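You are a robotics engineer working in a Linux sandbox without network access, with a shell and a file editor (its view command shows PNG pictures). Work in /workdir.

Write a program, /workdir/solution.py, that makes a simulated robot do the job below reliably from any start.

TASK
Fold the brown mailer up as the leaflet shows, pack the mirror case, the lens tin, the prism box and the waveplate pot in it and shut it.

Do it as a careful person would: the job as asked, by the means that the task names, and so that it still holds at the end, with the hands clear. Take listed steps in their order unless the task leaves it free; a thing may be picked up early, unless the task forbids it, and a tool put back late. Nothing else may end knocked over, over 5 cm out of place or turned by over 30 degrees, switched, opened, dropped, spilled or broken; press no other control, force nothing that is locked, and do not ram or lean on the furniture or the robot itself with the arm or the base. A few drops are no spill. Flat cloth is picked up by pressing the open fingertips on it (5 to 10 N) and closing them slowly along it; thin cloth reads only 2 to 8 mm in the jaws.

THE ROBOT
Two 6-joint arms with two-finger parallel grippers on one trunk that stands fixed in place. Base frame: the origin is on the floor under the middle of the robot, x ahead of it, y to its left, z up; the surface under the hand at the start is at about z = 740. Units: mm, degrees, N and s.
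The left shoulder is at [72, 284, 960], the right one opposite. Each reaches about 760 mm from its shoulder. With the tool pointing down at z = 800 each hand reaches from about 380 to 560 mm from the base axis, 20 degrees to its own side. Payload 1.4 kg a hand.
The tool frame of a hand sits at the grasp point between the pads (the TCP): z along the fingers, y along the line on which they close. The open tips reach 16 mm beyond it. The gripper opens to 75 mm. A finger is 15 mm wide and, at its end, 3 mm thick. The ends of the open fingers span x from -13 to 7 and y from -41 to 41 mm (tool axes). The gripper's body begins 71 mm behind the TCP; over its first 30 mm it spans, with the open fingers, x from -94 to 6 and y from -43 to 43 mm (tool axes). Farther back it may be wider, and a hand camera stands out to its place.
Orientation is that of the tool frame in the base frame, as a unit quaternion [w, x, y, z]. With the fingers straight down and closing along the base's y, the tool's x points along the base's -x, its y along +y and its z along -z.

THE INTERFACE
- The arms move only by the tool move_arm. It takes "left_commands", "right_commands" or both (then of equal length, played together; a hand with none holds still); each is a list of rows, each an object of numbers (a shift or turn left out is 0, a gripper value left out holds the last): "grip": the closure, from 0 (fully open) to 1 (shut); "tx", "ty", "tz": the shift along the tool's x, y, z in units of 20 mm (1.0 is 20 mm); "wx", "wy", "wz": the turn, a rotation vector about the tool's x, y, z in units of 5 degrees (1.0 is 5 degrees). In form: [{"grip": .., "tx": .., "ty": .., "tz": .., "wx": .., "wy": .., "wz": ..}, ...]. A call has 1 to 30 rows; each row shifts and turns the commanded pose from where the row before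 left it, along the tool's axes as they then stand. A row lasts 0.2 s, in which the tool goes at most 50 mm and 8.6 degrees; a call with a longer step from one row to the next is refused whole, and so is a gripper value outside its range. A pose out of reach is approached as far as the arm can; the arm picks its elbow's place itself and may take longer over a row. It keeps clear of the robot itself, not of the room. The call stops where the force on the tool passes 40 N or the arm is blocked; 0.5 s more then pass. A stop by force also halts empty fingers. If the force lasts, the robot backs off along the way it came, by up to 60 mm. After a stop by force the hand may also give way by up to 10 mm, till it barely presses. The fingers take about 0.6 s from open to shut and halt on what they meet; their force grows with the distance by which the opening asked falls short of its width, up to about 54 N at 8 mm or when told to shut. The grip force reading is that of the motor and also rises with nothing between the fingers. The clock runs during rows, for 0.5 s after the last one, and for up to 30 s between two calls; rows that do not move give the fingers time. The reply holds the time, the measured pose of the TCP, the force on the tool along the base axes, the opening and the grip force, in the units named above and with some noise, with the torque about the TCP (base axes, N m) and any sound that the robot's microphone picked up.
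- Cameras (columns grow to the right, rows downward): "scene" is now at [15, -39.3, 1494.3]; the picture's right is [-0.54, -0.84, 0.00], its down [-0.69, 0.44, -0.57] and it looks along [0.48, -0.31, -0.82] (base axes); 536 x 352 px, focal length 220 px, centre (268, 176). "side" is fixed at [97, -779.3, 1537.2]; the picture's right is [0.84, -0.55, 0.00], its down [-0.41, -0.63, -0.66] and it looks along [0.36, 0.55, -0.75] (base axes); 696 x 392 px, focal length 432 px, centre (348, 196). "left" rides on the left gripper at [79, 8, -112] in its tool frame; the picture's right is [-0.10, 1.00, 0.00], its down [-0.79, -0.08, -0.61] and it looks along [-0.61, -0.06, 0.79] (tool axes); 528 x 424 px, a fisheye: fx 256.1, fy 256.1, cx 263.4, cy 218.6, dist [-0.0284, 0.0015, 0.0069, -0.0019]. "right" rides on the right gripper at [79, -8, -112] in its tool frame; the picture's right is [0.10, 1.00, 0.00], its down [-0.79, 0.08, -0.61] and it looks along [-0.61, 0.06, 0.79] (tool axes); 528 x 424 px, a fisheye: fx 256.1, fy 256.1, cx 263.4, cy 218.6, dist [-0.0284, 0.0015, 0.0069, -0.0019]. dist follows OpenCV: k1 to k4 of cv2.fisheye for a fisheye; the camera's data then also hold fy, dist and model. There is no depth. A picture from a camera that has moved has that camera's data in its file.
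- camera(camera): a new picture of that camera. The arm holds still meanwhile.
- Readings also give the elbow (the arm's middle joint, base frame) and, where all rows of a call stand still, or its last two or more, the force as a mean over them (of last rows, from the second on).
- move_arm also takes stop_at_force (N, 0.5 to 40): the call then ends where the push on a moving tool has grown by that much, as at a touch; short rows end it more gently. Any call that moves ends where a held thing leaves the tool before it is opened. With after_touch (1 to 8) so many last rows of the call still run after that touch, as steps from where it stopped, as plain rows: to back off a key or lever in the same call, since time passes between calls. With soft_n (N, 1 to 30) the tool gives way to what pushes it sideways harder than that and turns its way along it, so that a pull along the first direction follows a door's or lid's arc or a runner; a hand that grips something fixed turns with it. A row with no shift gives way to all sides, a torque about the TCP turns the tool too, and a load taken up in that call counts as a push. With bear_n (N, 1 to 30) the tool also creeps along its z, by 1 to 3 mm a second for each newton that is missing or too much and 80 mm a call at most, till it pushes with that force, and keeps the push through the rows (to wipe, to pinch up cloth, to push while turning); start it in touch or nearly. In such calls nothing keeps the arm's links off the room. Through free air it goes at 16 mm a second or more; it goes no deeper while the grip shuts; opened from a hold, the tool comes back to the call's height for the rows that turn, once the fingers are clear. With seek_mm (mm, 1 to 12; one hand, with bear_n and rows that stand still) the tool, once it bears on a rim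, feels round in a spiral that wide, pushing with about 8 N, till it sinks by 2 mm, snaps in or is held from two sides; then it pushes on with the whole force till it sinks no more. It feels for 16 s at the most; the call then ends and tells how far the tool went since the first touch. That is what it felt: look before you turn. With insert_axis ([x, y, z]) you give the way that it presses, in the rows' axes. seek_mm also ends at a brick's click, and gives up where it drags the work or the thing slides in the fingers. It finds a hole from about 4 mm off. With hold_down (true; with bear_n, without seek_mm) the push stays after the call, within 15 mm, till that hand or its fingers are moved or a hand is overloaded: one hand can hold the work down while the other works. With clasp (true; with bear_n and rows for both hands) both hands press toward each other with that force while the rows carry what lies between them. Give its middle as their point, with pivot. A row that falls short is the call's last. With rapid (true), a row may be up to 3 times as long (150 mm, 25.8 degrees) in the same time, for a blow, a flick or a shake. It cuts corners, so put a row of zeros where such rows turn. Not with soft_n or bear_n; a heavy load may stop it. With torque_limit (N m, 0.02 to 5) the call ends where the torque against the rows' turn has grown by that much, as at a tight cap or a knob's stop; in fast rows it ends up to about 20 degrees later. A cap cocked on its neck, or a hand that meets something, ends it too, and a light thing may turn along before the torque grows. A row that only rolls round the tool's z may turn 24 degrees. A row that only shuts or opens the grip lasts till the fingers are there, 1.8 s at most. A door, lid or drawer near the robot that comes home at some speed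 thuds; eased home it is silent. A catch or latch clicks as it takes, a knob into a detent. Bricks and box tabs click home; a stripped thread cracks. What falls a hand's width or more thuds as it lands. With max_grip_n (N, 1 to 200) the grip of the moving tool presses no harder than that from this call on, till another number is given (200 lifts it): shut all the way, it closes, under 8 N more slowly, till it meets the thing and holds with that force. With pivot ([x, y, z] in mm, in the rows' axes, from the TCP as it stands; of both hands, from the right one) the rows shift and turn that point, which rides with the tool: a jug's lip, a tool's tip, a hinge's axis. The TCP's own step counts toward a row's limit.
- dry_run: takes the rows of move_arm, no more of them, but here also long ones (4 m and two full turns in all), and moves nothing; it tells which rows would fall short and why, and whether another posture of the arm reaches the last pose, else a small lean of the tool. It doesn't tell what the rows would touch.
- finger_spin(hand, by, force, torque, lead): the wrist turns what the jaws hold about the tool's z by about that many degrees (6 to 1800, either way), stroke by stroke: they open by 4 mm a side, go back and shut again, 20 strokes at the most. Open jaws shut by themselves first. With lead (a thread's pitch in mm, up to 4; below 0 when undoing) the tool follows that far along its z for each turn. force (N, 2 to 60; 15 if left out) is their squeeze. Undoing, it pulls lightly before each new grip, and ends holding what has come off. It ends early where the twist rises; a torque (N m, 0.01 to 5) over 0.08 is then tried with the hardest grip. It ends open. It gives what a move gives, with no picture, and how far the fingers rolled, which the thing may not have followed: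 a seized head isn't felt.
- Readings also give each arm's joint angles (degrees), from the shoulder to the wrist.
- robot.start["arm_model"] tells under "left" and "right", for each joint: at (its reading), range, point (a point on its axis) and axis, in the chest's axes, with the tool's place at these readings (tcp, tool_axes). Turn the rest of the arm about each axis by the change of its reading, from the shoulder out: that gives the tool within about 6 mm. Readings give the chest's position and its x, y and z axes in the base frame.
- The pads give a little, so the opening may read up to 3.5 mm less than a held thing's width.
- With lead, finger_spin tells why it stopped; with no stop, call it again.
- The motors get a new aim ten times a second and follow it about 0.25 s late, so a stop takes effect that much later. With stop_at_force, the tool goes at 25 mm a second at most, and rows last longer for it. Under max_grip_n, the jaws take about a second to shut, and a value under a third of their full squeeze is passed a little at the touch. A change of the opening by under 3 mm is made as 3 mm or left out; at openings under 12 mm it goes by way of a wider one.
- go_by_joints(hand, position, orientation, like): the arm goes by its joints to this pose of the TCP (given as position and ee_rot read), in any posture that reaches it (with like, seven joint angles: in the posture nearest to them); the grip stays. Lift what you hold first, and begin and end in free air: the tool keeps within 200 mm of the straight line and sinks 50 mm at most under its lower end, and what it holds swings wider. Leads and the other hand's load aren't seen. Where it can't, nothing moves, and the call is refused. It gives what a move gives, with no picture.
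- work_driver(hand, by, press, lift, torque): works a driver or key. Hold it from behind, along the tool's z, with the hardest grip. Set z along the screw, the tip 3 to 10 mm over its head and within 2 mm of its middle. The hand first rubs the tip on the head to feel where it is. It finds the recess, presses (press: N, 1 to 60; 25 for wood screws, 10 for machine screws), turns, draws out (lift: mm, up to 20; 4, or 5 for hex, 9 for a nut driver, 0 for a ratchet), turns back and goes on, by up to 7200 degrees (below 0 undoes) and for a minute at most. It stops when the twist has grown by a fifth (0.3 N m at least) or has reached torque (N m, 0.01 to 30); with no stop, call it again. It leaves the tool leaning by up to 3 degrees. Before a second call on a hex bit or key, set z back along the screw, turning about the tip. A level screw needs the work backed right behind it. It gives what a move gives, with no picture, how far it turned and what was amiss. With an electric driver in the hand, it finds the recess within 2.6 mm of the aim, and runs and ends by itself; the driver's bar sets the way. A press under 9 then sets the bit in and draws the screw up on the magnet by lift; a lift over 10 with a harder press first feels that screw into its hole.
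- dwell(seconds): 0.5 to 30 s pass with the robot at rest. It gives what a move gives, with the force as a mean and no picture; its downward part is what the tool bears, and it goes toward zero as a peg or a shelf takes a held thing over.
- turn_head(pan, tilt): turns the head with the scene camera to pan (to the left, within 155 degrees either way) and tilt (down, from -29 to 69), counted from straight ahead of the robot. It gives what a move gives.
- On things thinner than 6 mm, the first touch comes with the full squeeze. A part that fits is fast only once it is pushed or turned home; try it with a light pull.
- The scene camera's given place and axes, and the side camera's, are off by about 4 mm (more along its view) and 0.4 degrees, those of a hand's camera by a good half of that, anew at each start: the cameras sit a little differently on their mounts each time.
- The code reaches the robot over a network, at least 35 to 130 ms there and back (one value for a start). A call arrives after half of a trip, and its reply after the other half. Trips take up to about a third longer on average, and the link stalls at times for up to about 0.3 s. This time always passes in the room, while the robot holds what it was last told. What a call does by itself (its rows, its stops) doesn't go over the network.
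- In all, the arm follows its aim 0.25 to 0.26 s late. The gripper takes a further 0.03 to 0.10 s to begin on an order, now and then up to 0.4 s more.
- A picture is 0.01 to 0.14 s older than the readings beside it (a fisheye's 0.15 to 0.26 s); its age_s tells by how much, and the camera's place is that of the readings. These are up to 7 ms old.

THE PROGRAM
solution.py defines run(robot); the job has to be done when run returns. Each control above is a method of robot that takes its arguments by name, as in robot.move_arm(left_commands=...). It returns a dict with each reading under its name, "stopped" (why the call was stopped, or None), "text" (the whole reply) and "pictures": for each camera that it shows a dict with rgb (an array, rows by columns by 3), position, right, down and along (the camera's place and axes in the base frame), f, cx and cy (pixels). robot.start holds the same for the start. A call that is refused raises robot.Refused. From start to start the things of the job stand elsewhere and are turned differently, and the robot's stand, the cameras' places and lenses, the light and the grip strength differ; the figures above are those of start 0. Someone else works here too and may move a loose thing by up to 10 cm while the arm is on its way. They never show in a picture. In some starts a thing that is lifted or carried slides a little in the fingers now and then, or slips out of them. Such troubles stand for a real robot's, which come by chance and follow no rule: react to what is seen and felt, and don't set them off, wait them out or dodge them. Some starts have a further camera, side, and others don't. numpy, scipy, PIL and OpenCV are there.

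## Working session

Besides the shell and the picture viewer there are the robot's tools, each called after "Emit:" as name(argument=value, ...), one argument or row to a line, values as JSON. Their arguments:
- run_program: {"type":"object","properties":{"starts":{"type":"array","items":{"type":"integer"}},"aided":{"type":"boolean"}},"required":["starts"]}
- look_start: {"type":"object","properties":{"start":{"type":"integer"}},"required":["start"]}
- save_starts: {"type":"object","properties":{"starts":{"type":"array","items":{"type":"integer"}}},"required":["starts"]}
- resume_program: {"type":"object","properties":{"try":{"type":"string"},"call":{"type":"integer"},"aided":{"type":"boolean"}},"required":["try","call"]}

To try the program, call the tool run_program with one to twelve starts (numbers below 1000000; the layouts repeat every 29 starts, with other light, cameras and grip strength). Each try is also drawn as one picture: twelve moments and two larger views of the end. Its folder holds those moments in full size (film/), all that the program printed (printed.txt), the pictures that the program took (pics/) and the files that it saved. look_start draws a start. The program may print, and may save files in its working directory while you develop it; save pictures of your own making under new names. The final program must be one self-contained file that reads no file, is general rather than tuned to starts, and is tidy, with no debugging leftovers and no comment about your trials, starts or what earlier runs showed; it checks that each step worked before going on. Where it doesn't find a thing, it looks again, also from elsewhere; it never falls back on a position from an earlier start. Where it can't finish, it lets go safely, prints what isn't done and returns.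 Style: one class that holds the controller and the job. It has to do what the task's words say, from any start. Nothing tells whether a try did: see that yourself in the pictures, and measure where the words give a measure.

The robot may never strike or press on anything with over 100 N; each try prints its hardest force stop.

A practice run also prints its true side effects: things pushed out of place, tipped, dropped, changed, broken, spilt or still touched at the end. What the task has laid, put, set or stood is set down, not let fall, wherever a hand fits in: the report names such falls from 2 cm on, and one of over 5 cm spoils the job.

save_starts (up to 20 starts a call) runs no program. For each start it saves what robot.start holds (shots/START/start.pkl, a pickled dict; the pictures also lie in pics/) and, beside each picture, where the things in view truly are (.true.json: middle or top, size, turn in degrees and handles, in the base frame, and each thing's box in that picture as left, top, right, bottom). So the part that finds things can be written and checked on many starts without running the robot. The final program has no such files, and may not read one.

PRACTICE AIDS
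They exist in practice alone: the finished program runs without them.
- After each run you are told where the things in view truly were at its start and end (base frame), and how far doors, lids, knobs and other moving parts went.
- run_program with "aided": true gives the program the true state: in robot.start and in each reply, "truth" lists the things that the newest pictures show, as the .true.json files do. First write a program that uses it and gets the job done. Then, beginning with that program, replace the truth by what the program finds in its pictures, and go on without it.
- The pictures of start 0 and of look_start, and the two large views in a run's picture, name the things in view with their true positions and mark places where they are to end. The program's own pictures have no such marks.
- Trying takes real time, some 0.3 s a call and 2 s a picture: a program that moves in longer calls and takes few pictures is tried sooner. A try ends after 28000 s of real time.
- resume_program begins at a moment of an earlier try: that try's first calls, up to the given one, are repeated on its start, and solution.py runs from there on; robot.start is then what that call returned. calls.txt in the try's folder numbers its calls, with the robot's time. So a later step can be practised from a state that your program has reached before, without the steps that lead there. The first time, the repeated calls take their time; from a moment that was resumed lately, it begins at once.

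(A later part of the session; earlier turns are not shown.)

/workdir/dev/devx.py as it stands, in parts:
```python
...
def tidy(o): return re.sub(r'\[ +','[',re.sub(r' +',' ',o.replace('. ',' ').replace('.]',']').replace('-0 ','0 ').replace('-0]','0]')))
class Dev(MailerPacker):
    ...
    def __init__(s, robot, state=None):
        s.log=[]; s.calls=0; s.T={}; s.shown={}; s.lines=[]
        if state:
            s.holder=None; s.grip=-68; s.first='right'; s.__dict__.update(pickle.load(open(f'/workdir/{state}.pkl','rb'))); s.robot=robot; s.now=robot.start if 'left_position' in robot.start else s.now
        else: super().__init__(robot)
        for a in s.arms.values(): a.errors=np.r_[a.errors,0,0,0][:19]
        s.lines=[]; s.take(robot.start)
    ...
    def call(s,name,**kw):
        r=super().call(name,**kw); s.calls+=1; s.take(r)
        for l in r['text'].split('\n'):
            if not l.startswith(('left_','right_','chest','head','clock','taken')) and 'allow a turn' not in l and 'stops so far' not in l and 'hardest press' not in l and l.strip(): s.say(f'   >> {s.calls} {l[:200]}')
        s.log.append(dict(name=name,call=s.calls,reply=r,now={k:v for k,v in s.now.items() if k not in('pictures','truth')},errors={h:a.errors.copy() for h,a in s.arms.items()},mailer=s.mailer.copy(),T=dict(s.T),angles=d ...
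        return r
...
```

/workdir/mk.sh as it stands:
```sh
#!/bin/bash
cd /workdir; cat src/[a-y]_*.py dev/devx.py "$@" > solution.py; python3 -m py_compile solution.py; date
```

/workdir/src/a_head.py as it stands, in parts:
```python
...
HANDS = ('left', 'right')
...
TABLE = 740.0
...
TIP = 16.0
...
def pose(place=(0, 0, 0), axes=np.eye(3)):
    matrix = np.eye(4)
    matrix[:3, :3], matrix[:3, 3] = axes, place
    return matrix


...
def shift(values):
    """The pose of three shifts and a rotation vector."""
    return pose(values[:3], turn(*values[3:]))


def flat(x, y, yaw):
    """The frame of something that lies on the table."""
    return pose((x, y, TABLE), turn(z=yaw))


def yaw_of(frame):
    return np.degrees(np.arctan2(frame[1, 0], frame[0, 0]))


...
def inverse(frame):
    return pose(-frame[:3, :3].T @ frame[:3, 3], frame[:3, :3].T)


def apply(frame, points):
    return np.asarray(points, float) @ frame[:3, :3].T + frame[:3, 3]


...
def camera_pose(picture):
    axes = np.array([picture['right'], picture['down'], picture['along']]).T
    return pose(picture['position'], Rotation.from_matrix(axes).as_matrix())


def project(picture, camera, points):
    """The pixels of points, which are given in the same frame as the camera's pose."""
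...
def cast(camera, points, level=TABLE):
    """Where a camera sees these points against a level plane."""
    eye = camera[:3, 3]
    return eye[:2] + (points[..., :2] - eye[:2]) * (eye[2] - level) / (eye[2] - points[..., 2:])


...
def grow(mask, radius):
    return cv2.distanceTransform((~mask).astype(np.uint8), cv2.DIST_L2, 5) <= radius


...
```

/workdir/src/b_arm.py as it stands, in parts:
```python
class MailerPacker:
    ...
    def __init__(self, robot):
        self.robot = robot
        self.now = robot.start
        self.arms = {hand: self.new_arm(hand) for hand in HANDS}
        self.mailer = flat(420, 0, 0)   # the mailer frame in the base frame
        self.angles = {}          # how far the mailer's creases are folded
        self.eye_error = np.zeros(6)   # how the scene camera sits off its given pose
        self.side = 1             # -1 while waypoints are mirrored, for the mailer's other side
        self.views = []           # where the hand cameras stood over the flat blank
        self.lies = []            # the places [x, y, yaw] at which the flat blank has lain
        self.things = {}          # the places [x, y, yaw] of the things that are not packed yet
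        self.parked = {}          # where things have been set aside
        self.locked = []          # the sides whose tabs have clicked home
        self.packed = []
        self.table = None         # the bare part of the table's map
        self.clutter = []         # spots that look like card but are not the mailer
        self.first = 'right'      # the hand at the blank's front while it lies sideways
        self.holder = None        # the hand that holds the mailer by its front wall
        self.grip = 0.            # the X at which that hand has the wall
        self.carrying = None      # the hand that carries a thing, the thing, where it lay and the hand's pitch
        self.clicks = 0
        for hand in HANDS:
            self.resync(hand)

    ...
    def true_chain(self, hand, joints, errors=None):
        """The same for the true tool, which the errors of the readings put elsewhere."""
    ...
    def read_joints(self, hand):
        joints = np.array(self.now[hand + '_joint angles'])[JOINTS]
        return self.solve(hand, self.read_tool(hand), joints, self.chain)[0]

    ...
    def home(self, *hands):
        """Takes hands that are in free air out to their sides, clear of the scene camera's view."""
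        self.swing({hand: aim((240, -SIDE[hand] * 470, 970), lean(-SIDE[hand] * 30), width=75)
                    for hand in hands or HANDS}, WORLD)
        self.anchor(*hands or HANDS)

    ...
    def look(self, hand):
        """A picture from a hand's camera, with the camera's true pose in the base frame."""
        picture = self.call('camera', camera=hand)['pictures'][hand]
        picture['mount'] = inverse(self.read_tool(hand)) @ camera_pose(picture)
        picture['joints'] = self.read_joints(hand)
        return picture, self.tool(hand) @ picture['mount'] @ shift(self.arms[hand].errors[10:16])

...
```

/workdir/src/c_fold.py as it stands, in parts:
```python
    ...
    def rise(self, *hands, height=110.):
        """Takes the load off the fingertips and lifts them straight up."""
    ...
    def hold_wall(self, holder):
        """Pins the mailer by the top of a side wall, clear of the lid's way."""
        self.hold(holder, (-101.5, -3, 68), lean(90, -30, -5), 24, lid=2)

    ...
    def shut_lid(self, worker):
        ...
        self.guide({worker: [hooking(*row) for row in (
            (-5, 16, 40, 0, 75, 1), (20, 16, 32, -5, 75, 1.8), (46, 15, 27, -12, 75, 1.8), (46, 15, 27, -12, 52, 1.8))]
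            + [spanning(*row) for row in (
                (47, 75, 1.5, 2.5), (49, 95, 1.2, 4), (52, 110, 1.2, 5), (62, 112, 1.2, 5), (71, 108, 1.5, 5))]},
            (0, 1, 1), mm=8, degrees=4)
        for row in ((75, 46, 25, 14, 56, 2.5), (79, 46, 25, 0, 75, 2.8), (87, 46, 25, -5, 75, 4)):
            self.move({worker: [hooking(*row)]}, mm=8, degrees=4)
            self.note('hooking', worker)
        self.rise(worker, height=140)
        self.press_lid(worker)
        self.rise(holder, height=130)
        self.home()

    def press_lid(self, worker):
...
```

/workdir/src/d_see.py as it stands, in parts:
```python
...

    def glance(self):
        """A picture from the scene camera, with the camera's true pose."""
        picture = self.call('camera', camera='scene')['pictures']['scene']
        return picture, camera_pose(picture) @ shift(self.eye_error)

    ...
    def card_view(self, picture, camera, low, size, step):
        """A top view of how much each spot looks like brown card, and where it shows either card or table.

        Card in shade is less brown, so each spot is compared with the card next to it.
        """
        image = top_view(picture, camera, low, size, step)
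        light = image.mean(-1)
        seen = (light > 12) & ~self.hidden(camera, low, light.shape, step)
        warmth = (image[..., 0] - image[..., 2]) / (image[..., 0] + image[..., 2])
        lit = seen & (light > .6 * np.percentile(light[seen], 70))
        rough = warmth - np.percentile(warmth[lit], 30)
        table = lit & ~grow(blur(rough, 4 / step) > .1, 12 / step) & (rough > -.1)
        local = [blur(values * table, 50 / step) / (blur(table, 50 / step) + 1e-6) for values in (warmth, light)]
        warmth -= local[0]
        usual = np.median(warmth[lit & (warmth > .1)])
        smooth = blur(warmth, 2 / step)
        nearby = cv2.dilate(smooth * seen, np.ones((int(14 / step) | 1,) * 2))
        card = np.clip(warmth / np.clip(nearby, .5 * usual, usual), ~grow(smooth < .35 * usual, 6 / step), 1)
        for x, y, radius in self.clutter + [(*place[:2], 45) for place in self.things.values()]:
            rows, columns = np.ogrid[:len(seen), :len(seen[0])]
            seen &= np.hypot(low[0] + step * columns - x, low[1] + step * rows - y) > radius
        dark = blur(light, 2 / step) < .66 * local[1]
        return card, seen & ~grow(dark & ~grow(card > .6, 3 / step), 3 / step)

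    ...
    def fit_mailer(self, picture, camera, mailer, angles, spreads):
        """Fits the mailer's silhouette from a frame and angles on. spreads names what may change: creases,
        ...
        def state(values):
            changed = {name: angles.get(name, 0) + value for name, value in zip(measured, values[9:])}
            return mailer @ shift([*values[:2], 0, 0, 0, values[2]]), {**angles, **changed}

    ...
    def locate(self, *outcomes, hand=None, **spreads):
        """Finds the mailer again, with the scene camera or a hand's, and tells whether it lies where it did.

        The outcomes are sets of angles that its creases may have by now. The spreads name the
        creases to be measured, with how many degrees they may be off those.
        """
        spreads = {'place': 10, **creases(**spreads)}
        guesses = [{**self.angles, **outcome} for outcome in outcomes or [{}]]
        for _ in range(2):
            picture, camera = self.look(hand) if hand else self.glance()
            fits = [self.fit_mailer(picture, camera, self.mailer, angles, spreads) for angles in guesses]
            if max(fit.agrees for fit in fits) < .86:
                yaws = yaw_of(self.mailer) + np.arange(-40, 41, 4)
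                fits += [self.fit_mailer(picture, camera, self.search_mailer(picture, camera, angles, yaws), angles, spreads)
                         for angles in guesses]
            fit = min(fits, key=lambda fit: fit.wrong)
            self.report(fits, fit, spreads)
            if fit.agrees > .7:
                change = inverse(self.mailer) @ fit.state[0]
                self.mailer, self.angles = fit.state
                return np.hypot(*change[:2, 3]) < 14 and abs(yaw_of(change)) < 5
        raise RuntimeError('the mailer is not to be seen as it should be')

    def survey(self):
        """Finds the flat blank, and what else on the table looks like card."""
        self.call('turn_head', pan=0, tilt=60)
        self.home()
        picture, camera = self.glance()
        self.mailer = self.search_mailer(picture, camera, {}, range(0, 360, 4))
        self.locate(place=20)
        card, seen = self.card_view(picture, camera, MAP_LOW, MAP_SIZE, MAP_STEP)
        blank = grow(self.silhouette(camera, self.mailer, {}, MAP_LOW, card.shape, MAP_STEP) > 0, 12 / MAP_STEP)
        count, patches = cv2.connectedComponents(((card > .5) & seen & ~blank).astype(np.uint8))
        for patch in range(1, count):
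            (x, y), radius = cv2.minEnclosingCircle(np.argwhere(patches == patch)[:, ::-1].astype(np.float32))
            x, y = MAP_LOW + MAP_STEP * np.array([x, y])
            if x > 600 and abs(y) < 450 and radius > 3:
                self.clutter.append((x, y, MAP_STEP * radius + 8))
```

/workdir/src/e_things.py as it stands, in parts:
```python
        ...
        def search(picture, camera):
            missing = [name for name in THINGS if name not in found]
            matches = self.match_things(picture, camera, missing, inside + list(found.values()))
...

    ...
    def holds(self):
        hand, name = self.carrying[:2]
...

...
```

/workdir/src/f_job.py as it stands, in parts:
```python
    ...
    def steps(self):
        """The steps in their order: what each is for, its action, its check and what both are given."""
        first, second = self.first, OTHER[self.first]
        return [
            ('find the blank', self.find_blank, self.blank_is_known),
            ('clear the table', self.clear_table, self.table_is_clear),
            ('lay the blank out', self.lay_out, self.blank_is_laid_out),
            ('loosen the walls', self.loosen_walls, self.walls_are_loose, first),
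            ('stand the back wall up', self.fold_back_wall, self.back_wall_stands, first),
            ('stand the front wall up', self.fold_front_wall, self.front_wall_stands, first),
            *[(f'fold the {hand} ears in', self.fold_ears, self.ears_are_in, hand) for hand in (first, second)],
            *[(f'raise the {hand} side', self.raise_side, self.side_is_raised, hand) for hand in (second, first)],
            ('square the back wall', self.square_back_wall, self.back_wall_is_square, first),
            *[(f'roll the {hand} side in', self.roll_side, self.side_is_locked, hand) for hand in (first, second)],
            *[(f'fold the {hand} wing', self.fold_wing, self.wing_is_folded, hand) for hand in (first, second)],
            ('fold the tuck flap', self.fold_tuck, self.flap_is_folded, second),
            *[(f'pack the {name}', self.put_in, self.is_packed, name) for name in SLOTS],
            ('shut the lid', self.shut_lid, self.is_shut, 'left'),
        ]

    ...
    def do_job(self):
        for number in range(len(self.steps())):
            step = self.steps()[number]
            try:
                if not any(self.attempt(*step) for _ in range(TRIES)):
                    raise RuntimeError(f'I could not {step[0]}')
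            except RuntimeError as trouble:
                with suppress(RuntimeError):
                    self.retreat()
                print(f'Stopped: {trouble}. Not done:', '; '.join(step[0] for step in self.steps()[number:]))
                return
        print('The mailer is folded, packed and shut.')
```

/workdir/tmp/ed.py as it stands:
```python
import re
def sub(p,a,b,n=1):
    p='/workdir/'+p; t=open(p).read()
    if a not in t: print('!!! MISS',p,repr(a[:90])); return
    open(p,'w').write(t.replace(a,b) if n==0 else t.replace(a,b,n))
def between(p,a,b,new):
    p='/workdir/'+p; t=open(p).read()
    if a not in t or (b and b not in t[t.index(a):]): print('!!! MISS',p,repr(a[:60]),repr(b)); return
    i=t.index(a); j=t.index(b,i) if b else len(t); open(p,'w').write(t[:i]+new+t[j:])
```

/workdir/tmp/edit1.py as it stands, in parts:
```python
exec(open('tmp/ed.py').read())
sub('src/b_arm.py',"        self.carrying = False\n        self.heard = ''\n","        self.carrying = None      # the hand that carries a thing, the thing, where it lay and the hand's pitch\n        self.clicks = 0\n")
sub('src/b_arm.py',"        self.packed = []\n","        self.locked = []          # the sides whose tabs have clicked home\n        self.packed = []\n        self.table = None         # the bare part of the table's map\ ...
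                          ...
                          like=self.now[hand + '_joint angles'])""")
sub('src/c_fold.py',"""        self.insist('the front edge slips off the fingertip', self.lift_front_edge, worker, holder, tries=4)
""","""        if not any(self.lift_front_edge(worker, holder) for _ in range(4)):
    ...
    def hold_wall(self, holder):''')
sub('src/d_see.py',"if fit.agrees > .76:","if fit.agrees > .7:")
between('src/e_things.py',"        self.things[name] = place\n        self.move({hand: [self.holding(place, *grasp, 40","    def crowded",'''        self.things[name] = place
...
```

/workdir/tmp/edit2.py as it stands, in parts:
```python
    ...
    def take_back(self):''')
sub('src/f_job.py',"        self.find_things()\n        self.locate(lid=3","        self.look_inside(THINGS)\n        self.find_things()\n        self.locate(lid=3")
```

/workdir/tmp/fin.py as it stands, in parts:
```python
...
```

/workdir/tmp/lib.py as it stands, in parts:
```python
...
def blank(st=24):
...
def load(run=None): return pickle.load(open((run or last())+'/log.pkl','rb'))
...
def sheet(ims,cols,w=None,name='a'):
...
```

View /workdir/runs/073_start19/film.png

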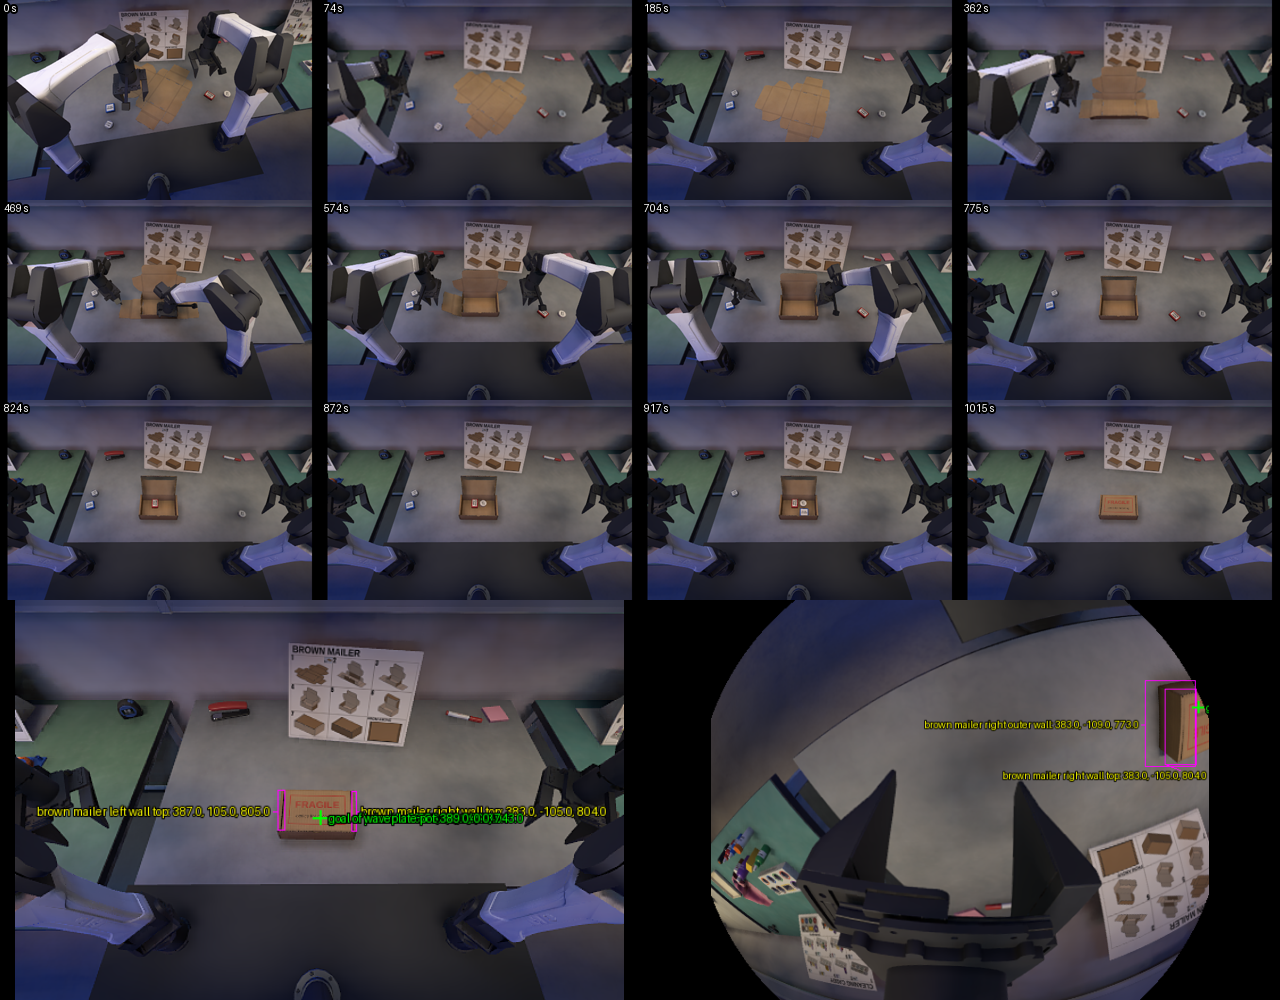

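```bash
cd /workdir && sed -n '/state 19/,$p' runs/073_start16/notes.txt | cut -c1-200; echo; sed -n '/state 19/,$p' runs/073_start18/notes.txt | cut -c1-200
```

```text
== state 19 pack the lens tin call 495
 fit 0.92 LID~-18(-17) #499 d=1,-0,0 RT=95 RI=86
guide [0 5 3] #503 d=2,-0,0 LID=-5 | l [-4 40 182] e[2 -6 -3] F[2 -2 -1] w74.7
guide [0 3 2] #504 d=2,-0,0 LID=16 | l [-6 -3 180] e[0 -2 -2] F[0 3 0] w74.7
guide [0 -6 3] #506 d=2,-0,0 LID=42 | l [-7 -45 154] e[-1 8 -3] F[-2 5 1] w74.9
guide [0 1 0] #508 d=2,-0,0 LID=45 | l [-5 -43 155] e[1 -3 0] F[1 -2 1] w52.3
guide [0 2 3] #509 d=2,-0,0 LID=47 TK=76 | l [-4 -38 135] e[2 -3 -4] F[-2 0 2] w52.3
guide [0 4 4] #510 d=2,-0,0 LID=49 TK=93 | l [-3 -32 124] e[3 -5 -4] F[0 -3 2] w52.5
guide [0 7 5] #511 d=2,-0,0 LID=53 TK=111 | l [-3 -24 111] e[4 -7 -6] F[0 -4 2] w51.8
guide [0 8 7] #512 d=2,-0,0 LID=62 TK=115 | l [-3 -28 95] e[4 -8 -7] F[-2 -3 3] w51.8
guide [0 6 7] #513 d=2,-0,0 LID=70 | l [-2 -32 81] e[5 -5 -7] F[-2 -2 1] w51.8
hooking #514 d=2,-0,0 TK=102 | l [-5 -36 86] e[1 4 2] F[1 -1 4] w55.7
hooking #515 d=2,-0,0 LID=72 | l [-6 -43 88] e[0 8 3] F[1 0 4] w75.0
hooking #516 d=2,-0,0 LID=81 TK=98 RW=110 | l [-6 -44 81] e[1 8 4] F[1 -1 6] w75.0
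pressed #519 d=2,-0,0 BW=91 LID=83 TK=96 RW=112 | l [5 -52 81] e[5 -2 13] F[1 1 17] w0.0
 fit 0.94 w265/265/309/3689 LID~90(80) TK~90(98) #525 d=-1,1,0 LID=80 TK=98 RW=103
 fit 0.90 w1304/609/3420/9300 LID~82(80) TK~97(98) #527 d=-0,2,0
RETRY shut the lid #529
 fit 0.93 LID~82(85) #533 d=-0,1,0 LID=85 TK=94
guide [0 7 3] #537 d=-0,2,0 | l [-6 39 184] e[0 -8 -2] F[1 -2 1] w75.0
guide [0 12 5] #539 d=-0,2,0 | l [-2 -10 179] e[4 -15 -4] F[2 -2 -1] w75.0
guide [0 12 5] #540 d=-0,2,0 | l [-1 -49 156] e[6 -12 -5] F[0 0 0] w75.0
guide [0 11 5] #541 d=-0,2,0 | l [-1 -37 153] e[5 -11 -5] F[1 -2 0] w51.5
guide [0 2 11] #543 d=-0,2,0 | l [3 -33 136] e[10 -1 -12] F[0 1 0] w51.5
guide [0 -5 11] #545 d=-0,2,0 | l [6 -25 125] e[12 6 -11] F[0 1 -1] w51.5
guide [0 -11 11] #547 d=-0,2,0 | l [6 -17 113] e[12 12 -11] F[-2 1 0] w51.5
guide [0 -12 6] #549 d=-0,2,0 | l [6 -26 100] e[12 13 -5] F[0 1 2] w51.5
guide [0 -12 0] #551 d=-0,2,0 LID=88 TK=91 | l [7 -32 85] e[13 14 0] F[1 -1 2] w51.5
hooking #552 d=-0,2,0 | l [5 -53 71] e[11 -13 -13] F[1 -2 1] w54.4
hooking #553 d=-0,2,0 | l [5 -63 74] e[12 -12 -11] F[2 -1 0] w75.0
hooking #554 d=-0,2,0 LID=91 TK=88 | l [5 -62 69] e[11 -9 -8] F[2 -3 3] w74.9
pressed #557 d=-0,2,0 | l [11 -55 63] e[11 -5 -5] F[1 0 9] w0.0
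 fit 0.95 w224/224/261/3437 LID~90(91) TK~90(88) #563 d=-1,1,-0
 fit 0.88 w864/870/5056/9218 LID~90(91) TK~90(88) #565 d=-0,2,0
== state 20 shut the lid call 567

== state 19 pack the lens tin call 483
 fit 0.93 LID~-19(-18) #487 d=-0,-1,0 RT=95 RI=86
guide [0 2 3] #490 d=-0,-1,-1 LID=-5 | l [-4 38 178] e[1 -3 -4] F[-1 4 -1] w75.0
guide [0 2 3] #491 d=-0,-1,-1 LID=18 | l [-4 -6 178] e[2 -2 -4] F[-1 3 -1] w75.0
guide [0 -4 3] #493 d=-0,-1,-1 LID=44 | l [-5 -47 154] e[1 5 -4] F[-1 4 1] w75.0
guide [0 -2 1] #494 d=-0,-1,-1 | l [-4 -42 157] e[2 0 0] F[1 -1 1] w52.1
guide [0 1 3] #495 d=-0,-1,-1 LID=47 TK=74 | l [-4 -39 136] e[2 -1 -3] F[-1 1 2] w52.1
guide [0 3 5] #496 d=-0,-1,-1 LID=50 TK=93 | l [-2 -32 122] e[4 -3 -6] F[-2 0 3] w52.4
guide [0 4 4] #497 d=-0,-1,-1 LID=52 TK=108 | l [-2 -23 114] e[4 -4 -4] F[2 -6 3] w53.0
guide [0 3 4] #498 d=-0,-1,-1 LID=61 TK=114 | l [-2 -26 97] e[5 -3 -4] F[-1 -1 3] w51.5
guide [0 1 4] #499 d=-0,-1,-1 LID=70 | l [-1 -31 82] e[5 -1 -4] F[0 -3 2] w51.5
hooking #500 d=-0,-1,-1 TK=102 | l [-4 -36 85] e[2 4 1] F[2 0 3] w54.6
hooking #501 d=-0,-1,-1 LID=73 | l [-5 -44 87] e[1 8 2] F[0 1 3] w74.8
hooking #502 d=-0,-1,-1 LID=86 TK=94 | l [-4 -46 74] e[2 7 -2] F[1 0 3] w74.8
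pressed #505 d=-0,-1,-1 BW=91 LID=91 TK=89 | l [10 -54 63] e[10 -4 -5] F[-1 1 8] w0.0
 fit 0.94 w288/288/318/3072 LID~90(91) TK~90(89) #511 d=-1,1,-1
 fit 0.91 w508/527/3918/8429 LID~90(91) TK~90(89) #513 d=-1,0,-0
== state 20 shut the lid call 515
```

```bash
cd /workdir && cat > tmp/w.py <<'E'
exec(open('/workdir/tmp/lib.py').read())
for run in sorted(glob.glob(f'runs/{sys.argv[1]}_*')):
    st=int(run.split('start')[1]); s=blank(st%29); L=load(run); G=pickle.load(open(f'{run}/2.pkl','rb')).get('gauge',np.eye(4)); o=''
    for k,e in enumerate(L):
        if e['name']!='move_arm' or k<3 or k+1>=len(L) or L[k+1]['name']!='camera': continue
        for h in HANDS:
            if e['now'][h+'_contact_force'][2]>14 and L[k-1]['now'][h+'_contact_force'][2]<6 and L[k-1]['now'][h+'_position'][2]>800:
                f=e; s.now=f['now']; s.arms[h].errors=f['errors'][h]
                m=L[k+1]['T']['brown mailer']; M=G@flat(*m['centre'][:2],m['yaw']); T=inverse(M)@s.true_chain(h,s.read_joints(h))[0]
                o+=f" | #{e['call']} {h[0]} {apply(T,(0,0,TIP)).round()} F{f['now'][h+'_contact_force'][2]:.0f} e{s.arms[h].errors[3]:.0f}"
    print(tidy(f'{st} {o}'))
E
python3 tmp/w.py 073; grep -h "^pressed\|^hooking.*LID=[89]" runs/073*/notes.txt | cut -c1-120
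```

```text
13 | #325 l [-108 -6 61] F26 e-1 | #457 r [105 -5 61] F28 e-3
14 | #332 r [107 -9 59] F26 e1 | #464 r [106 -8 60] F25 e1
15 | #329 l [-104 -4 61] F25 e-3 | #461 r [106 -7 61] F25 e-0
16 | #366 l [-105 -10 59] F26 e0 | #498 r [101 -9 58] F24 e0 | #532 r [105 -11 61] F26 e0
17 | #346 l [-107 -10 60] F24 e-1 | #478 r [104 -8 61] F26 e-0
18 | #354 l [-104 -10 59] F25 e0 | #486 r [106 -5 61] F26 e-1
19 | #308 r [105 -6 60] F24 e2 | #475 r [107 -8 60] F24 e2
20 | #370 r [108 -13 60] F24 e2 | #502 r [105 -19 60] F24 e2
22 | #386 l [-105 -8 61] F27 e-5 | #518 r [104 -8 60] F24 e2
23 | #318 r [105 -8 61] F26 e-2 | #450 r [107 -7 61] F26 e-2
hooking #476 d=-0,-0,0 LID=86 TK=94 | l [-5 -44 75] e[1 8 -1] F[2 -1 2] w75.0
pressed #479 d=-0,-0,0 BW=91 LID=91 TK=89 | l [7 -52 64] e[7 -2 -4] F[-1 0 10] w0.0
hooking #481 d=-1,-0,0 LID=86 TK=94 | l [-5 -45 73] e[1 8 -3] F[0 0 2] w75.2
pressed #484 d=-1,-0,0 BW=91 LID=91 TK=89 | l [7 -53 63] e[7 -3 -5] F[1 1 9] w0.0
hooking #480 d=-1,-1,0 LID=86 TK=93 | l [-5 -44 74] e[1 8 -3] F[1 -1 2] w75.0
pressed #483 d=-1,-1,0 BW=91 LID=91 TK=89 | l [7 -51 64] e[7 -1 -4] F[0 0 8] w0.0
hooking #516 d=2,-0,0 LID=81 TK=98 RW=110 | l [-6 -44 81] e[1 8 4] F[1 -1 6] w75.0
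pressed #519 d=2,-0,0 BW=91 LID=83 TK=96 RW=112 | l [5 -52 81] e[5 -2 13] F[1 1 17] w0.0
hooking #554 d=-0,2,0 LID=91 TK=88 | l [5 -62 69] e[11 -9 -8] F[2 -3 3] w74.9
pressed #557 d=-0,2,0 | l [11 -55 63] e[11 -5 -5] F[1 0 9] w0.0
hooking #495 d=1,0,0 LID=86 TK=93 | l [-5 -46 74] e[1 6 -3] F[1 0 1] w74.8
pressed #498 d=1,0,0 BW=91 LID=91 TK=89 | l [8 -53 63] e[8 -3 -5] F[0 0 9] w0.0
hooking #502 d=-0,-1,-1 LID=86 TK=94 | l [-4 -46 74] e[2 7 -2] F[1 0 3] w74.8
pressed #505 d=-0,-1,-1 BW=91 LID=91 TK=89 | l [10 -54 63] e[10 -4 -5] F[-1 1 8] w0.0
hooking #493 d=-1,-0,0 LID=87 TK=93 | l [-5 -45 73] e[1 8 -3] F[-1 0 3] w75.1
pressed #496 d=-1,-0,0 BW=91 LID=91 TK=89 | l [8 -56 63] e[8 -6 -5] F[0 1 9] w0.0
hooking #519 d=-0,10,0 LID=87 TK=93 | l [-4 -45 73] e[2 8 -4] F[-1 1 1] w74.9
pressed #522 d=-0,10,0 LID=90 TK=90 | l [9 -55 65] e[9 -5 -3] F[1 1 10] w0.0
hooking #535 d=-0,0,1 LID=87 TK=92 | l [-6 -46 73] e[0 7 -3] F[2 -1 4] w74.9
pressed #538 d=-0,0,1 BW=91 LID=91 TK=89 | l [6 -51 65] e[6 -1 -3] F[-1 0 10] w0.0
hooking #469 d=-1,-1,1 LID=86 TK=93 | l [-4 -46 75] e[2 7 -2] F[0 1 2] w75.0
pressed #472 d=-1,-1,1 BW=91 LID=91 TK=89 | l [8 -55 64] e[8 -5 -4] F[0 -1 8] w0.0
```

```bash
cd /workdir && sed -n '/state 14/,$p' runs/073_start20/notes.txt | grep -E "fit|inside|placed|packed" | cut -c1-150; python3 tmp/f.py r073_start20 499 503
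```

```text
 fit 0.80 w1312/1378 LID~-5(-2) #371 d=-2,9,-1
 fit 0.82 w1296/1551/1297/1591 LID~-18(-15) TK~60(55) #383 d=-0,6,0 LID=-15 TK=55
 fit 0.83 w1265/1306 LID~-18(-15) TK~60(55) #388 d=-0,6,0
placed #400 d=-0,6,0 | r [-26 34 12] e[0 -1 3] F[1 -1 2] w39.1
packed #404 d=-0,6,0 true-est [1.8 0.2] z752 yaw -1 tilt 0
inside prism box 0.83 #408 d=-0,6,0 true-est [0.4 1.5] z752 yaw -1 tilt 0
 fit 0.82 w1341/1288 LID~-19(-15) TK~61(55) LW~102(103) RW~102(103) #412 d=0,8,0
 fit 0.84 w1286/1322 LID~-19(-15) TK~61(55) #417 d=0,7,1
placed #429 d=0,7,1 | r [28 34 11] e[2 -2 2] F[1 -1 3] w40.4
packed #433 d=0,7,1 true-est [-1.1 -0.9] z752 yaw 37 tilt 0
inside prism box 0.73 #437 d=0,7,1 true-est [0.5 1.7] z752 yaw -1 tilt 0
inside waveplate pot 0.74 #437 d=0,7,1 true-est [0.7 2.1] z752 yaw 37 tilt 0
 fit 0.82 w1759/1747 LID~-20(-15) TK~62(55) LW~101(103) RW~101(103) #441 d=-0,9,0
 fit 0.82 w1819/1835 LID~-19(-15) TK~62(55) #446 d=0,7,0
placed #458 d=0,7,0 | l [34 -23 13] e[1 0 4] F[-1 0 3] w50.9
packed #462 d=0,7,0 true-est [-2.6 -0.4] z752 yaw 178 tilt 0
inside prism box 0.72 #466 d=0,7,0 true-est [0.8 1.2] z752 yaw -1 tilt 0
inside waveplate pot 0.72 #466 d=0,7,0 true-est [0.7 1.5] z752 yaw 37 tilt 0
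inside mirror case 0.49 #466 d=0,7,0 true-est [-1.1 1.5] z752 yaw 178 tilt 0
 fit 0.82 w2460/2485 LID~-20(-15) TK~62(55) LW~101(103) RW~100(102) #470 d=-0,8,0
 fit 0.81 w2476/2513 LID~-20(-15) TK~62(55) #475 d=0,8,0
placed #487 d=0,8,0 | l [-34 -27 11] e[0 -1 2] F[0 -1 0] w46.5
packed #491 d=0,8,0 true-est [0 -0.2] z752 yaw -20 tilt 0
inside prism box 0.72 #495 d=0,8,0 true-est [1.3 1.3] z752 yaw -1 tilt 0
inside waveplate pot 0.71 #495 d=0,8,0 true-est [0.6 1.5] z752 yaw 37 tilt 0
inside mirror case 0.46 #495 d=0,8,0 true-est [-2.1 1.5] z752 yaw 178 tilt 0
inside lens tin 0.52 #495 d=0,8,0 true-est [-1.9 1.7] z752 yaw -20 tilt 0
 fit 0.82 w2728/2757 LID~-21(-15) TK~63(55) LW~102(103) RW~99(102) #499 d=-0,10,0
 fit 0.81 w2720/2772 LID~-21(-15) #503 d=1,10,1 RT=95 RI=85
 fit 0.86 w734/734/732/2888/706/706/699/1263 LID~50(90) TK~67(90) #528 d=-1,4,-0
 fit 0.91 w2226/2243/5747/9885 LID~90(90) TK~90(90) #530 d=-1,3,-0
```

View /workdir/tmp/a.png

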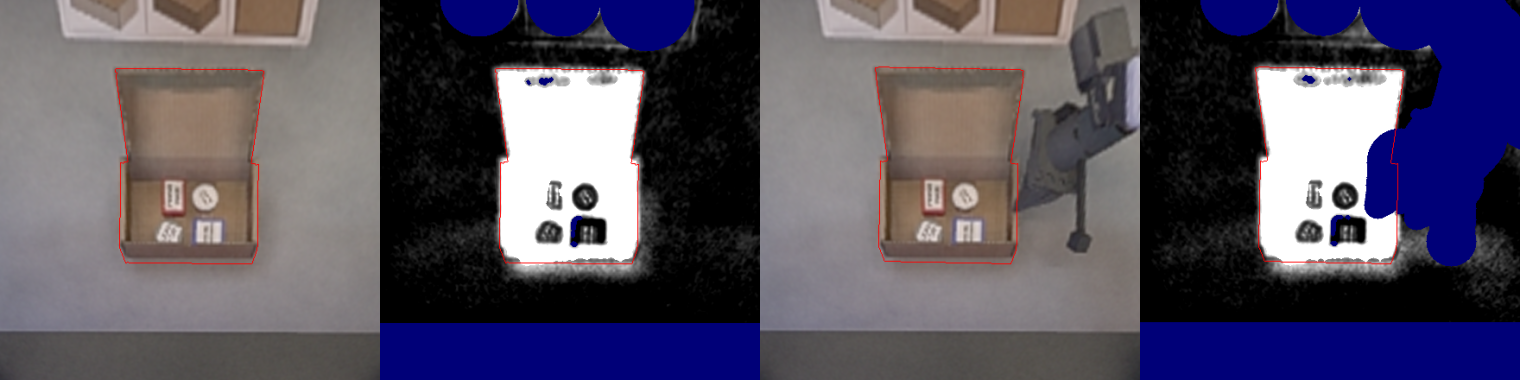

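```bash
cd /workdir && cat > tmp/p.py <<'E'
exec(open('/workdir/tmp/lib.py').read())
tiles=[]
for run in sorted(glob.glob('runs/07[03]_*')):
    t=open(run+'/notes.txt').read(); m=re.search(r'state 15 .* call (\d+)',t)
    if not m: continue
    L=load(run); G=pickle.load(open(f'{run}/2.pkl','rb')).get('gauge',np.eye(4)); e=[e for e in L if e['call']==int(m[1])][0]
    p=e['reply']['pictures']['scene']; cam=camera_pose(p)@shift(e['eye']); mm=e['T']['brown mailer']; M=G@flat(*mm['centre'][:2],mm['yaw'])
    Y=np.arange(-110,0,.5); X=np.r_[np.arange(-80,-20,3),np.arange(20,80,3)]
    P=apply(M,np.stack(np.broadcast_arrays(X[:,None],Y[None],0.),-1)); im=cv2.remap(p['rgb'].astype(np.float32),project(p,cam,P).astype(np.float32),None,cv2.INTER_CUBIC).mean(0)+4
    T=np.full((150,300,3),255,np.uint8); xs=((Y+110)/110*300).astype(int)
    light=np.log(im.mean(1)/im[:10].mean()); w=(im[:,0]-im[:,2])/(im[:,0]+im[:,2]); w-=w[:10].mean()
    cv2.polylines(T,[np.c_[xs,40-light*100].astype(np.int32)],False,(0,0,0),1,cv2.LINE_AA); cv2.polylines(T,[np.c_[xs,140-w*300].astype(np.int32)],False,(255,0,0),1,cv2.LINE_AA)
    top=apply(inverse(M),[*cast(cam,apply(M,(0,-68,64))),TABLE])[1]
    for y in (-68,top): x=int((y+110)/110*300); cv2.line(T,(x,0),(x,150),(0,160,0),1)
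    cv2.putText(T,run[-6:],(2,12),0,.4,(0,0,255)); T[-1]=T[:,-1]=128; tiles.append(T)
sheet(tiles,4)
E
python3 tmp/p.py
```

```text
/workdir/tmp/p.py:11: RuntimeWarning: invalid value encountered in log
  light=np.log(im.mean(1)/im[:10].mean()); w=(im[:,0]-im[:,2])/(im[:,0]+im[:,2]); w-=w[:10].mean()
/workdir/tmp/p.py:12: RuntimeWarning: invalid value encountered in cast
  cv2.polylines(T,[np.c_[xs,40-light*100].astype(np.int32)],False,(0,0,0),1,cv2.LINE_AA); cv2.polylines(T,[np.c_[xs,140-w*300].astype(np.int32)],False,(255,0,0),1,cv2.LINE_AA)
```

View /workdir/tmp/a.png

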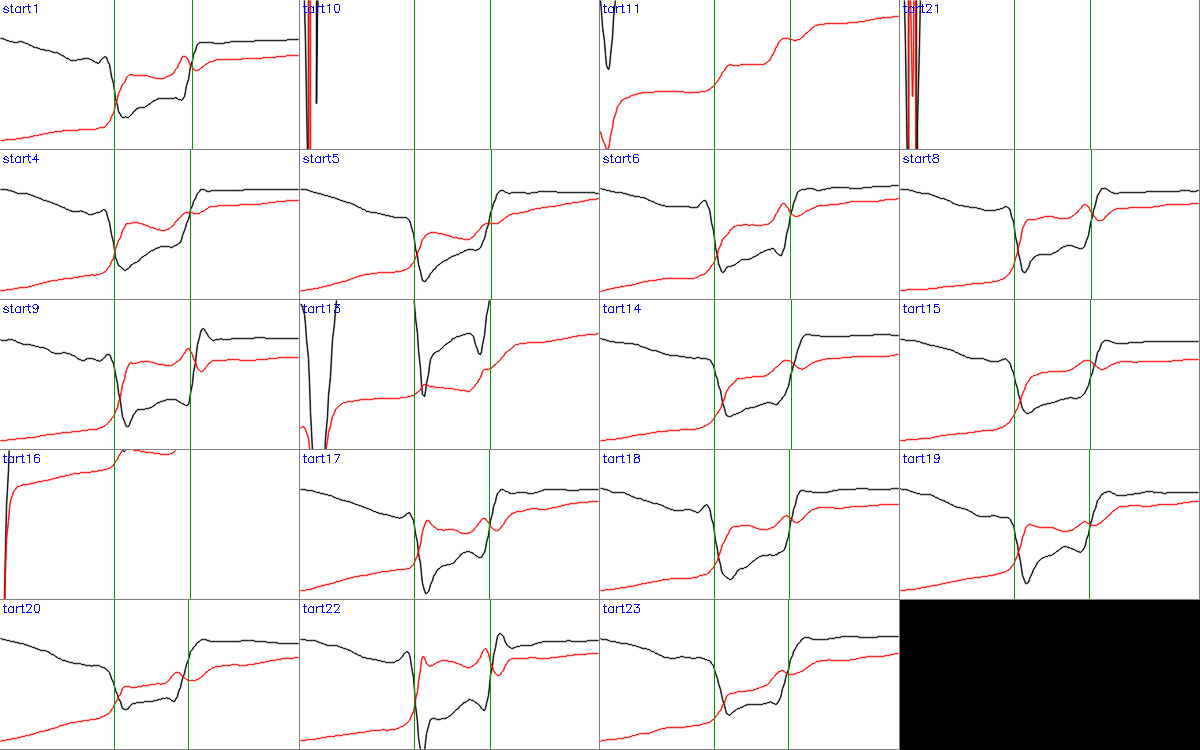

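```bash
cd /workdir && cat > tmp/e1.py <<'E'
exec(open('/workdir/tmp/ed.py').read())
sub('src/c_fold.py',"(-101.5, -3, 68)","(-102.5, -3, 68)")
sub('src/c_fold.py','''        self.rise(worker, height=140)
        self.press_lid(worker)
        self.rise(holder, height=130)
        self.home()
''','''        self.rise(worker, holder, height=140)
        self.home(holder)
        self.press_lid(worker)
        self.home(worker)
''')
sub('src/f_job.py',"self.fold_tuck, self.flap_is_folded, second)","self.fold_tuck, self.flap_is_folded, 'right')")
sub('src/d_see.py','''        return card, seen & ~grow(dark''','''        if self.GLOW:
            card[~dark & (smooth < self.GLOW * usual) & grow(dark & (card > .6), 16 / step)] = 0
        return card, seen & ~grow(dark''')
E
python3 tmp/e1.py; cat > tmp/reg2.py <<'E'
"""python3 tmp/reg2.py RUNGLOB : refits logged scene locate() calls with variants of the card mask"""
exec(open('/workdir/tmp/lib.py').read())
from multiprocessing import Pool
cv2.setNumThreads(1)
VAR={'base':0,'g55':.55,'g70':.7}
def one(run):
    L=load(run); s=blank(); out=[]; G=pickle.load(open(f'{run}/2.pkl','rb')).get('gauge',np.eye(4)); n=0
    for e in L:
        if 'fits' not in e or 'brown mailer' not in e['T'] or 'scene' not in e['reply']['pictures']: continue
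        M,A,eye,spreads,(M2,A2)=e['fits'][-1]
        n+=1
        if not A2 or n%4: continue
        s.now=e['now']; s.clutter=e['clutter']; s.things=e['things']
        for h in HANDS: s.arms[h].errors=e['errors'][h]
        p=e['reply']['pictures']['scene']; cam=camera_pose(p)@shift(eye); m=e['T']['brown mailer']; row=[e['call'],'left inner wall' in A2 and 'right inner wall' in A2]
        for k,v in VAR.items():
            s.GLOW=v
            f=s.fit_mailer(p,cam,M2,A2,spreads); D=inverse(f.state[0])@G@flat(*m['centre'][:2],m['yaw'])
            row+=[f.agrees,D[0,3],D[1,3],yaw_of(D)]
        out.append(row)
    return run,np.array(out)
runs=[r for a in sys.argv[1:] for r in sorted(glob.glob(f'/workdir/runs/{a}*')) if os.path.exists(r+'/2.pkl')]
with Pool(2) as P:
    for run,o in P.map(one,runs):
        print(tidy(os.path.basename(run)[9:]+' || '.join(' | '.join(f'{a[:,2+4*i].mean():.2f} y{a[:,4+4*i].mean():.1f} x{np.abs(a[:,3+4*i:5+4*i]).max():.1f}' for i,k in enumerate(VAR)) for a in (o[o[:,1]==part] for part in (0,1)) if len(a)).join('  ')))
E
time python3 tmp/reg2.py 073 070_start5 070_start6 070_start1 070_start21
```

```text
13 0.92 y-0.0 x1.0 | 0.92 y-0.1 x1.2 | 0.91 y-0.2 x1.5 || 0.92 y-0.5 x2.2 | 0.93 y-1.0 x3.6 | 0.91 y-0.9 x3.9 
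14 0.92 y0.1 x1.8 | 0.92 y0.1 x1.8 | 0.91 y0.1 x1.9 || 0.93 y-0.5 x1.8 | 0.93 y-0.7 x1.6 | 0.90 y-0.4 x1.6 
15 0.94 y-0.2 x0.7 | 0.93 y-0.2 x0.7 | 0.89 y-0.4 x0.8 || 0.94 y-0.1 x1.4 | 0.94 y-0.1 x1.3 | 0.90 y0.2 x1.1 
16 0.93 y-0.6 x1.4 | 0.92 y-0.6 x1.7 | 0.90 y-0.8 x1.7 || 0.92 y0.1 x0.9 | 0.94 y-0.0 x0.8 | 0.93 y0.2 x1.0 
17 0.90 y-0.3 x1.8 | 0.89 y-0.8 x3.5 | 0.88 y-0.8 x2.6 || 0.90 y0.3 x1.5 | 0.93 y0.4 x1.4 | 0.92 y0.4 x1.3 
18 0.93 y-1.2 x1.7 | 0.91 y-1.2 x2.2 | 0.89 y-1.2 x2.3 || 0.93 y-1.0 x1.8 | 0.93 y-0.8 x1.7 | 0.92 y-0.5 x1.3 
19 0.93 y0.6 x1.5 | 0.93 y0.4 x1.3 | 0.91 y0.3 x1.3 || 0.93 y0.5 x1.5 | 0.94 y0.3 x1.3 | 0.93 y0.5 x1.2 
20 0.90 y1.2 x2.1 | 0.91 y1.1 x2.1 | 0.89 y1.0 x1.7 || 0.83 y6.4 x9.7 | 0.87 y1.7 x3.2 | 0.84 y1.9 x2.9 
22 0.93 y-0.0 x1.5 | 0.92 y-0.1 x1.6 | 0.90 y-0.1 x2.0 || 0.95 y0.2 x1.2 | 0.96 y0.3 x1.5 | 0.93 y0.7 x1.4 
23 0.92 y-0.3 x1.2 | 0.92 y-0.6 x1.2 | 0.92 y-0.6 x1.2 || 0.90 y-0.0 x1.2 | 0.93 y-0.3 x1.4 | 0.91 y-0.2 x1.0 
5 0.92 y0.1 x1.3 | 0.91 y0.1 x1.0 | 0.90 y0.1 x1.2 || 0.92 y0.9 x1.7 | 0.93 y0.7 x1.3 | 0.92 y0.8 x1.5 
6 0.92 y0.8 x1.5 | 0.92 y0.8 x2.0 | 0.91 y0.7 x2.2 || 0.92 y0.9 x2.7 | 0.92 y1.0 x2.1 | 0.90 y1.0 x2.1 
1 0.93 y0.6 x1.1 | 0.89 y0.6 x0.9 | 0.89 y0.6 x0.8 || 0.94 y0.5 x1.2 | 0.93 y0.7 x0.9 | 0.90 y0.7 x1.1 
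10 0.92 y-0.2 x1.0 | 0.92 y-0.1 x1.0 | 0.91 y-0.1 x0.8 || 0.92 y0.6 x1.4 | 0.93 y0.1 x0.9 | 0.91 y0.3 x1.0 
11 0.92 y0.5 x1.5 | 0.91 y0.4 x1.9 | 0.89 y0.4 x2.2 || 0.93 y-0.1 x1.1 | 0.93 y0.1 x1.0 | 0.90 y0.3 x1.2 
21 0.93 y0.5 x1.3 | 0.93 y0.2 x0.9 | 0.92 y0.2 x1.1 || 0.93 y-0.1 x1.2 | 0.92 y0.2 x1.3 | 0.90 y0.2 x1.3 
real	3m2.823s
user	5m54.974s
sys	0m5.447s
```

```bash
cd /workdir && cat > tmp/e1.py <<'E'
exec(open('/workdir/tmp/ed.py').read())
sub('src/d_see.py','''        if self.GLOW:
            card[~dark & (smooth < self.GLOW * usual) & grow(dark & (card > .6), 16 / step)] = 0
''','''        if len(self.locked) == len(HANDS):     # the box's shaded walls are hardly browner than the table at their feet
            card[~dark & (smooth < .55 * usual) & grow(dark & (card > .6), 16 / step)] = 0
''')
E
python3 tmp/e1.py; for n in "mirror case" "lens tin" "prism box" "waveplate pot"; do echo $n $(grep -h "^inside $n" runs/073*/notes.txt | awk '{print $4}' | sort | tr '\n' ' '); done; grep -h "^inside" runs/073*/notes.txt | grep -o "true-est \[[^]]*\]" | awk '{gsub(/[\[\]]/,""); d=sqrt($2*$2+$3*$3); if(d>6) print}'; grep -h "^see" runs/07[03]*/notes.txt | awk '{print $4}' | sort | head -8 | tr '\n' ' '; grep -h "^things" runs/07[03]*/notes.txt | grep -o "0\.[0-9]*" | sort | uniq -c | awk '{printf "%s:%s ",$2,$1}'
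```

```text
mirror case 0.46 0.49 0.60 0.60 0.60 0.62 0.62 0.63 0.65 0.65 0.66 0.67 0.67 0.67 0.67 0.67 0.67 0.68 0.68 0.70
lens tin 0.52 0.52 0.55 0.57 0.57 0.58 0.59 0.59 0.60 0.60
prism box 0.70 0.71 0.71 0.71 0.72 0.72 0.72 0.72 0.72 0.73 0.73 0.73 0.73 0.73 0.73 0.73 0.73 0.74 0.74 0.74 0.74 0.75 0.75 0.75 0.76 0.77 0.77 0.77 0.78 0.78 0.81 0.81 0.81 0.83 0.83 0.83 0.83 0.84 0.84 0.86
waveplate pot 0.63 0.63 0.64 0.64 0.65 0.66 0.66 0.67 0.67 0.67 0.67 0.67 0.67 0.68 0.68 0.68 0.68 0.68 0.69 0.69 0.69 0.70 0.71 0.71 0.71 0.71 0.71 0.72 0.72 0.74
0.55 0.58 0.58 0.61 0.62 0.62 0.63 0.64 0.26:1 0.28:3 0.29:1 0.3:4 0.31:4 0.32:1 0.33:3 0.34:1 0.35:2 0.36:4 0.37:4 0.38:4 0.39:8 0.4:5 0.41:5 0.42:4 0.43:3 0.44:5 0.45:6 0.46:6 0.47:6 0.48:19 0.49:16 0.5:9 0.51:7 0.52:2 0.54:1 0.6:1 0.61:2 0.62:10 0.63:2 0.64:12 0.65:9 0.66:3 0.67:9 0.68:1 0.69:6 0.7:12 0.71:5 0.72:11 0.73:2 0.74:8 0.75:17 0.76:19 0.77:19 0.78:36 0.79:57 0.8:63 0.81:53 0.82:62 0.83:22 0.84:27 0.85:24 0.86:15 0.87:8 0.88:5 0.89:4 0.9:3 0.91:1 
```

```bash
cd /workdir && cat > tmp/e1.py <<'E'
exec(open('/workdir/tmp/ed.py').read())
sub('src/d_see.py','''    def glance(self):
        """A picture from the scene camera, with the camera's true pose."""
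''','''    def glance(self, pan=0):
        """A picture from the scene camera, with the camera's true pose."""
        if pan != self.pan:
            self.call('turn_head', pan=pan, tilt=60)
            self.pan = pan
''')
sub('src/d_see.py','''        for _ in range(2):
            picture, camera = self.look(hand) if hand else self.glance()''','''        for pan in (0, 0, 25, -25):
            picture, camera = self.look(hand) if hand else self.glance(pan)''')
sub('src/d_see.py','''        self.call('turn_head', pan=0, tilt=60)
        self.home()
        picture, camera = self.glance()''','''        self.home()
        picture, camera = self.glance()''')
sub('src/b_arm.py','''        self.side = 1             # -1''','''        self.pan = None           # where the head has been turned to
        self.side = 1             # -1''')
sub('src/f_job.py','''            except RuntimeError as trouble:
                with suppress(RuntimeError):''','''            except Exception as trouble:
                with suppress(RuntimeError):''')
sub('dev/devx.py',"s.holder=None; s.grip=-68;","s.pan=0; s.holder=None; s.grip=-68;")
E
python3 tmp/e1.py; python3 tmp/dry.py 0 | cut -c1-150; cp -r src old/src_074; ./mk.sh dev/full.py
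```

```text
left time 5 238
right time 5 238
   ('shut_lid', 1121, 'left', 4) [0.0, 81.0, 81.0] self.swing({worker: aim((200, 60, 280), lean(150, 40, 0), width=75)})
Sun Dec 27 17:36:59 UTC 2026
```

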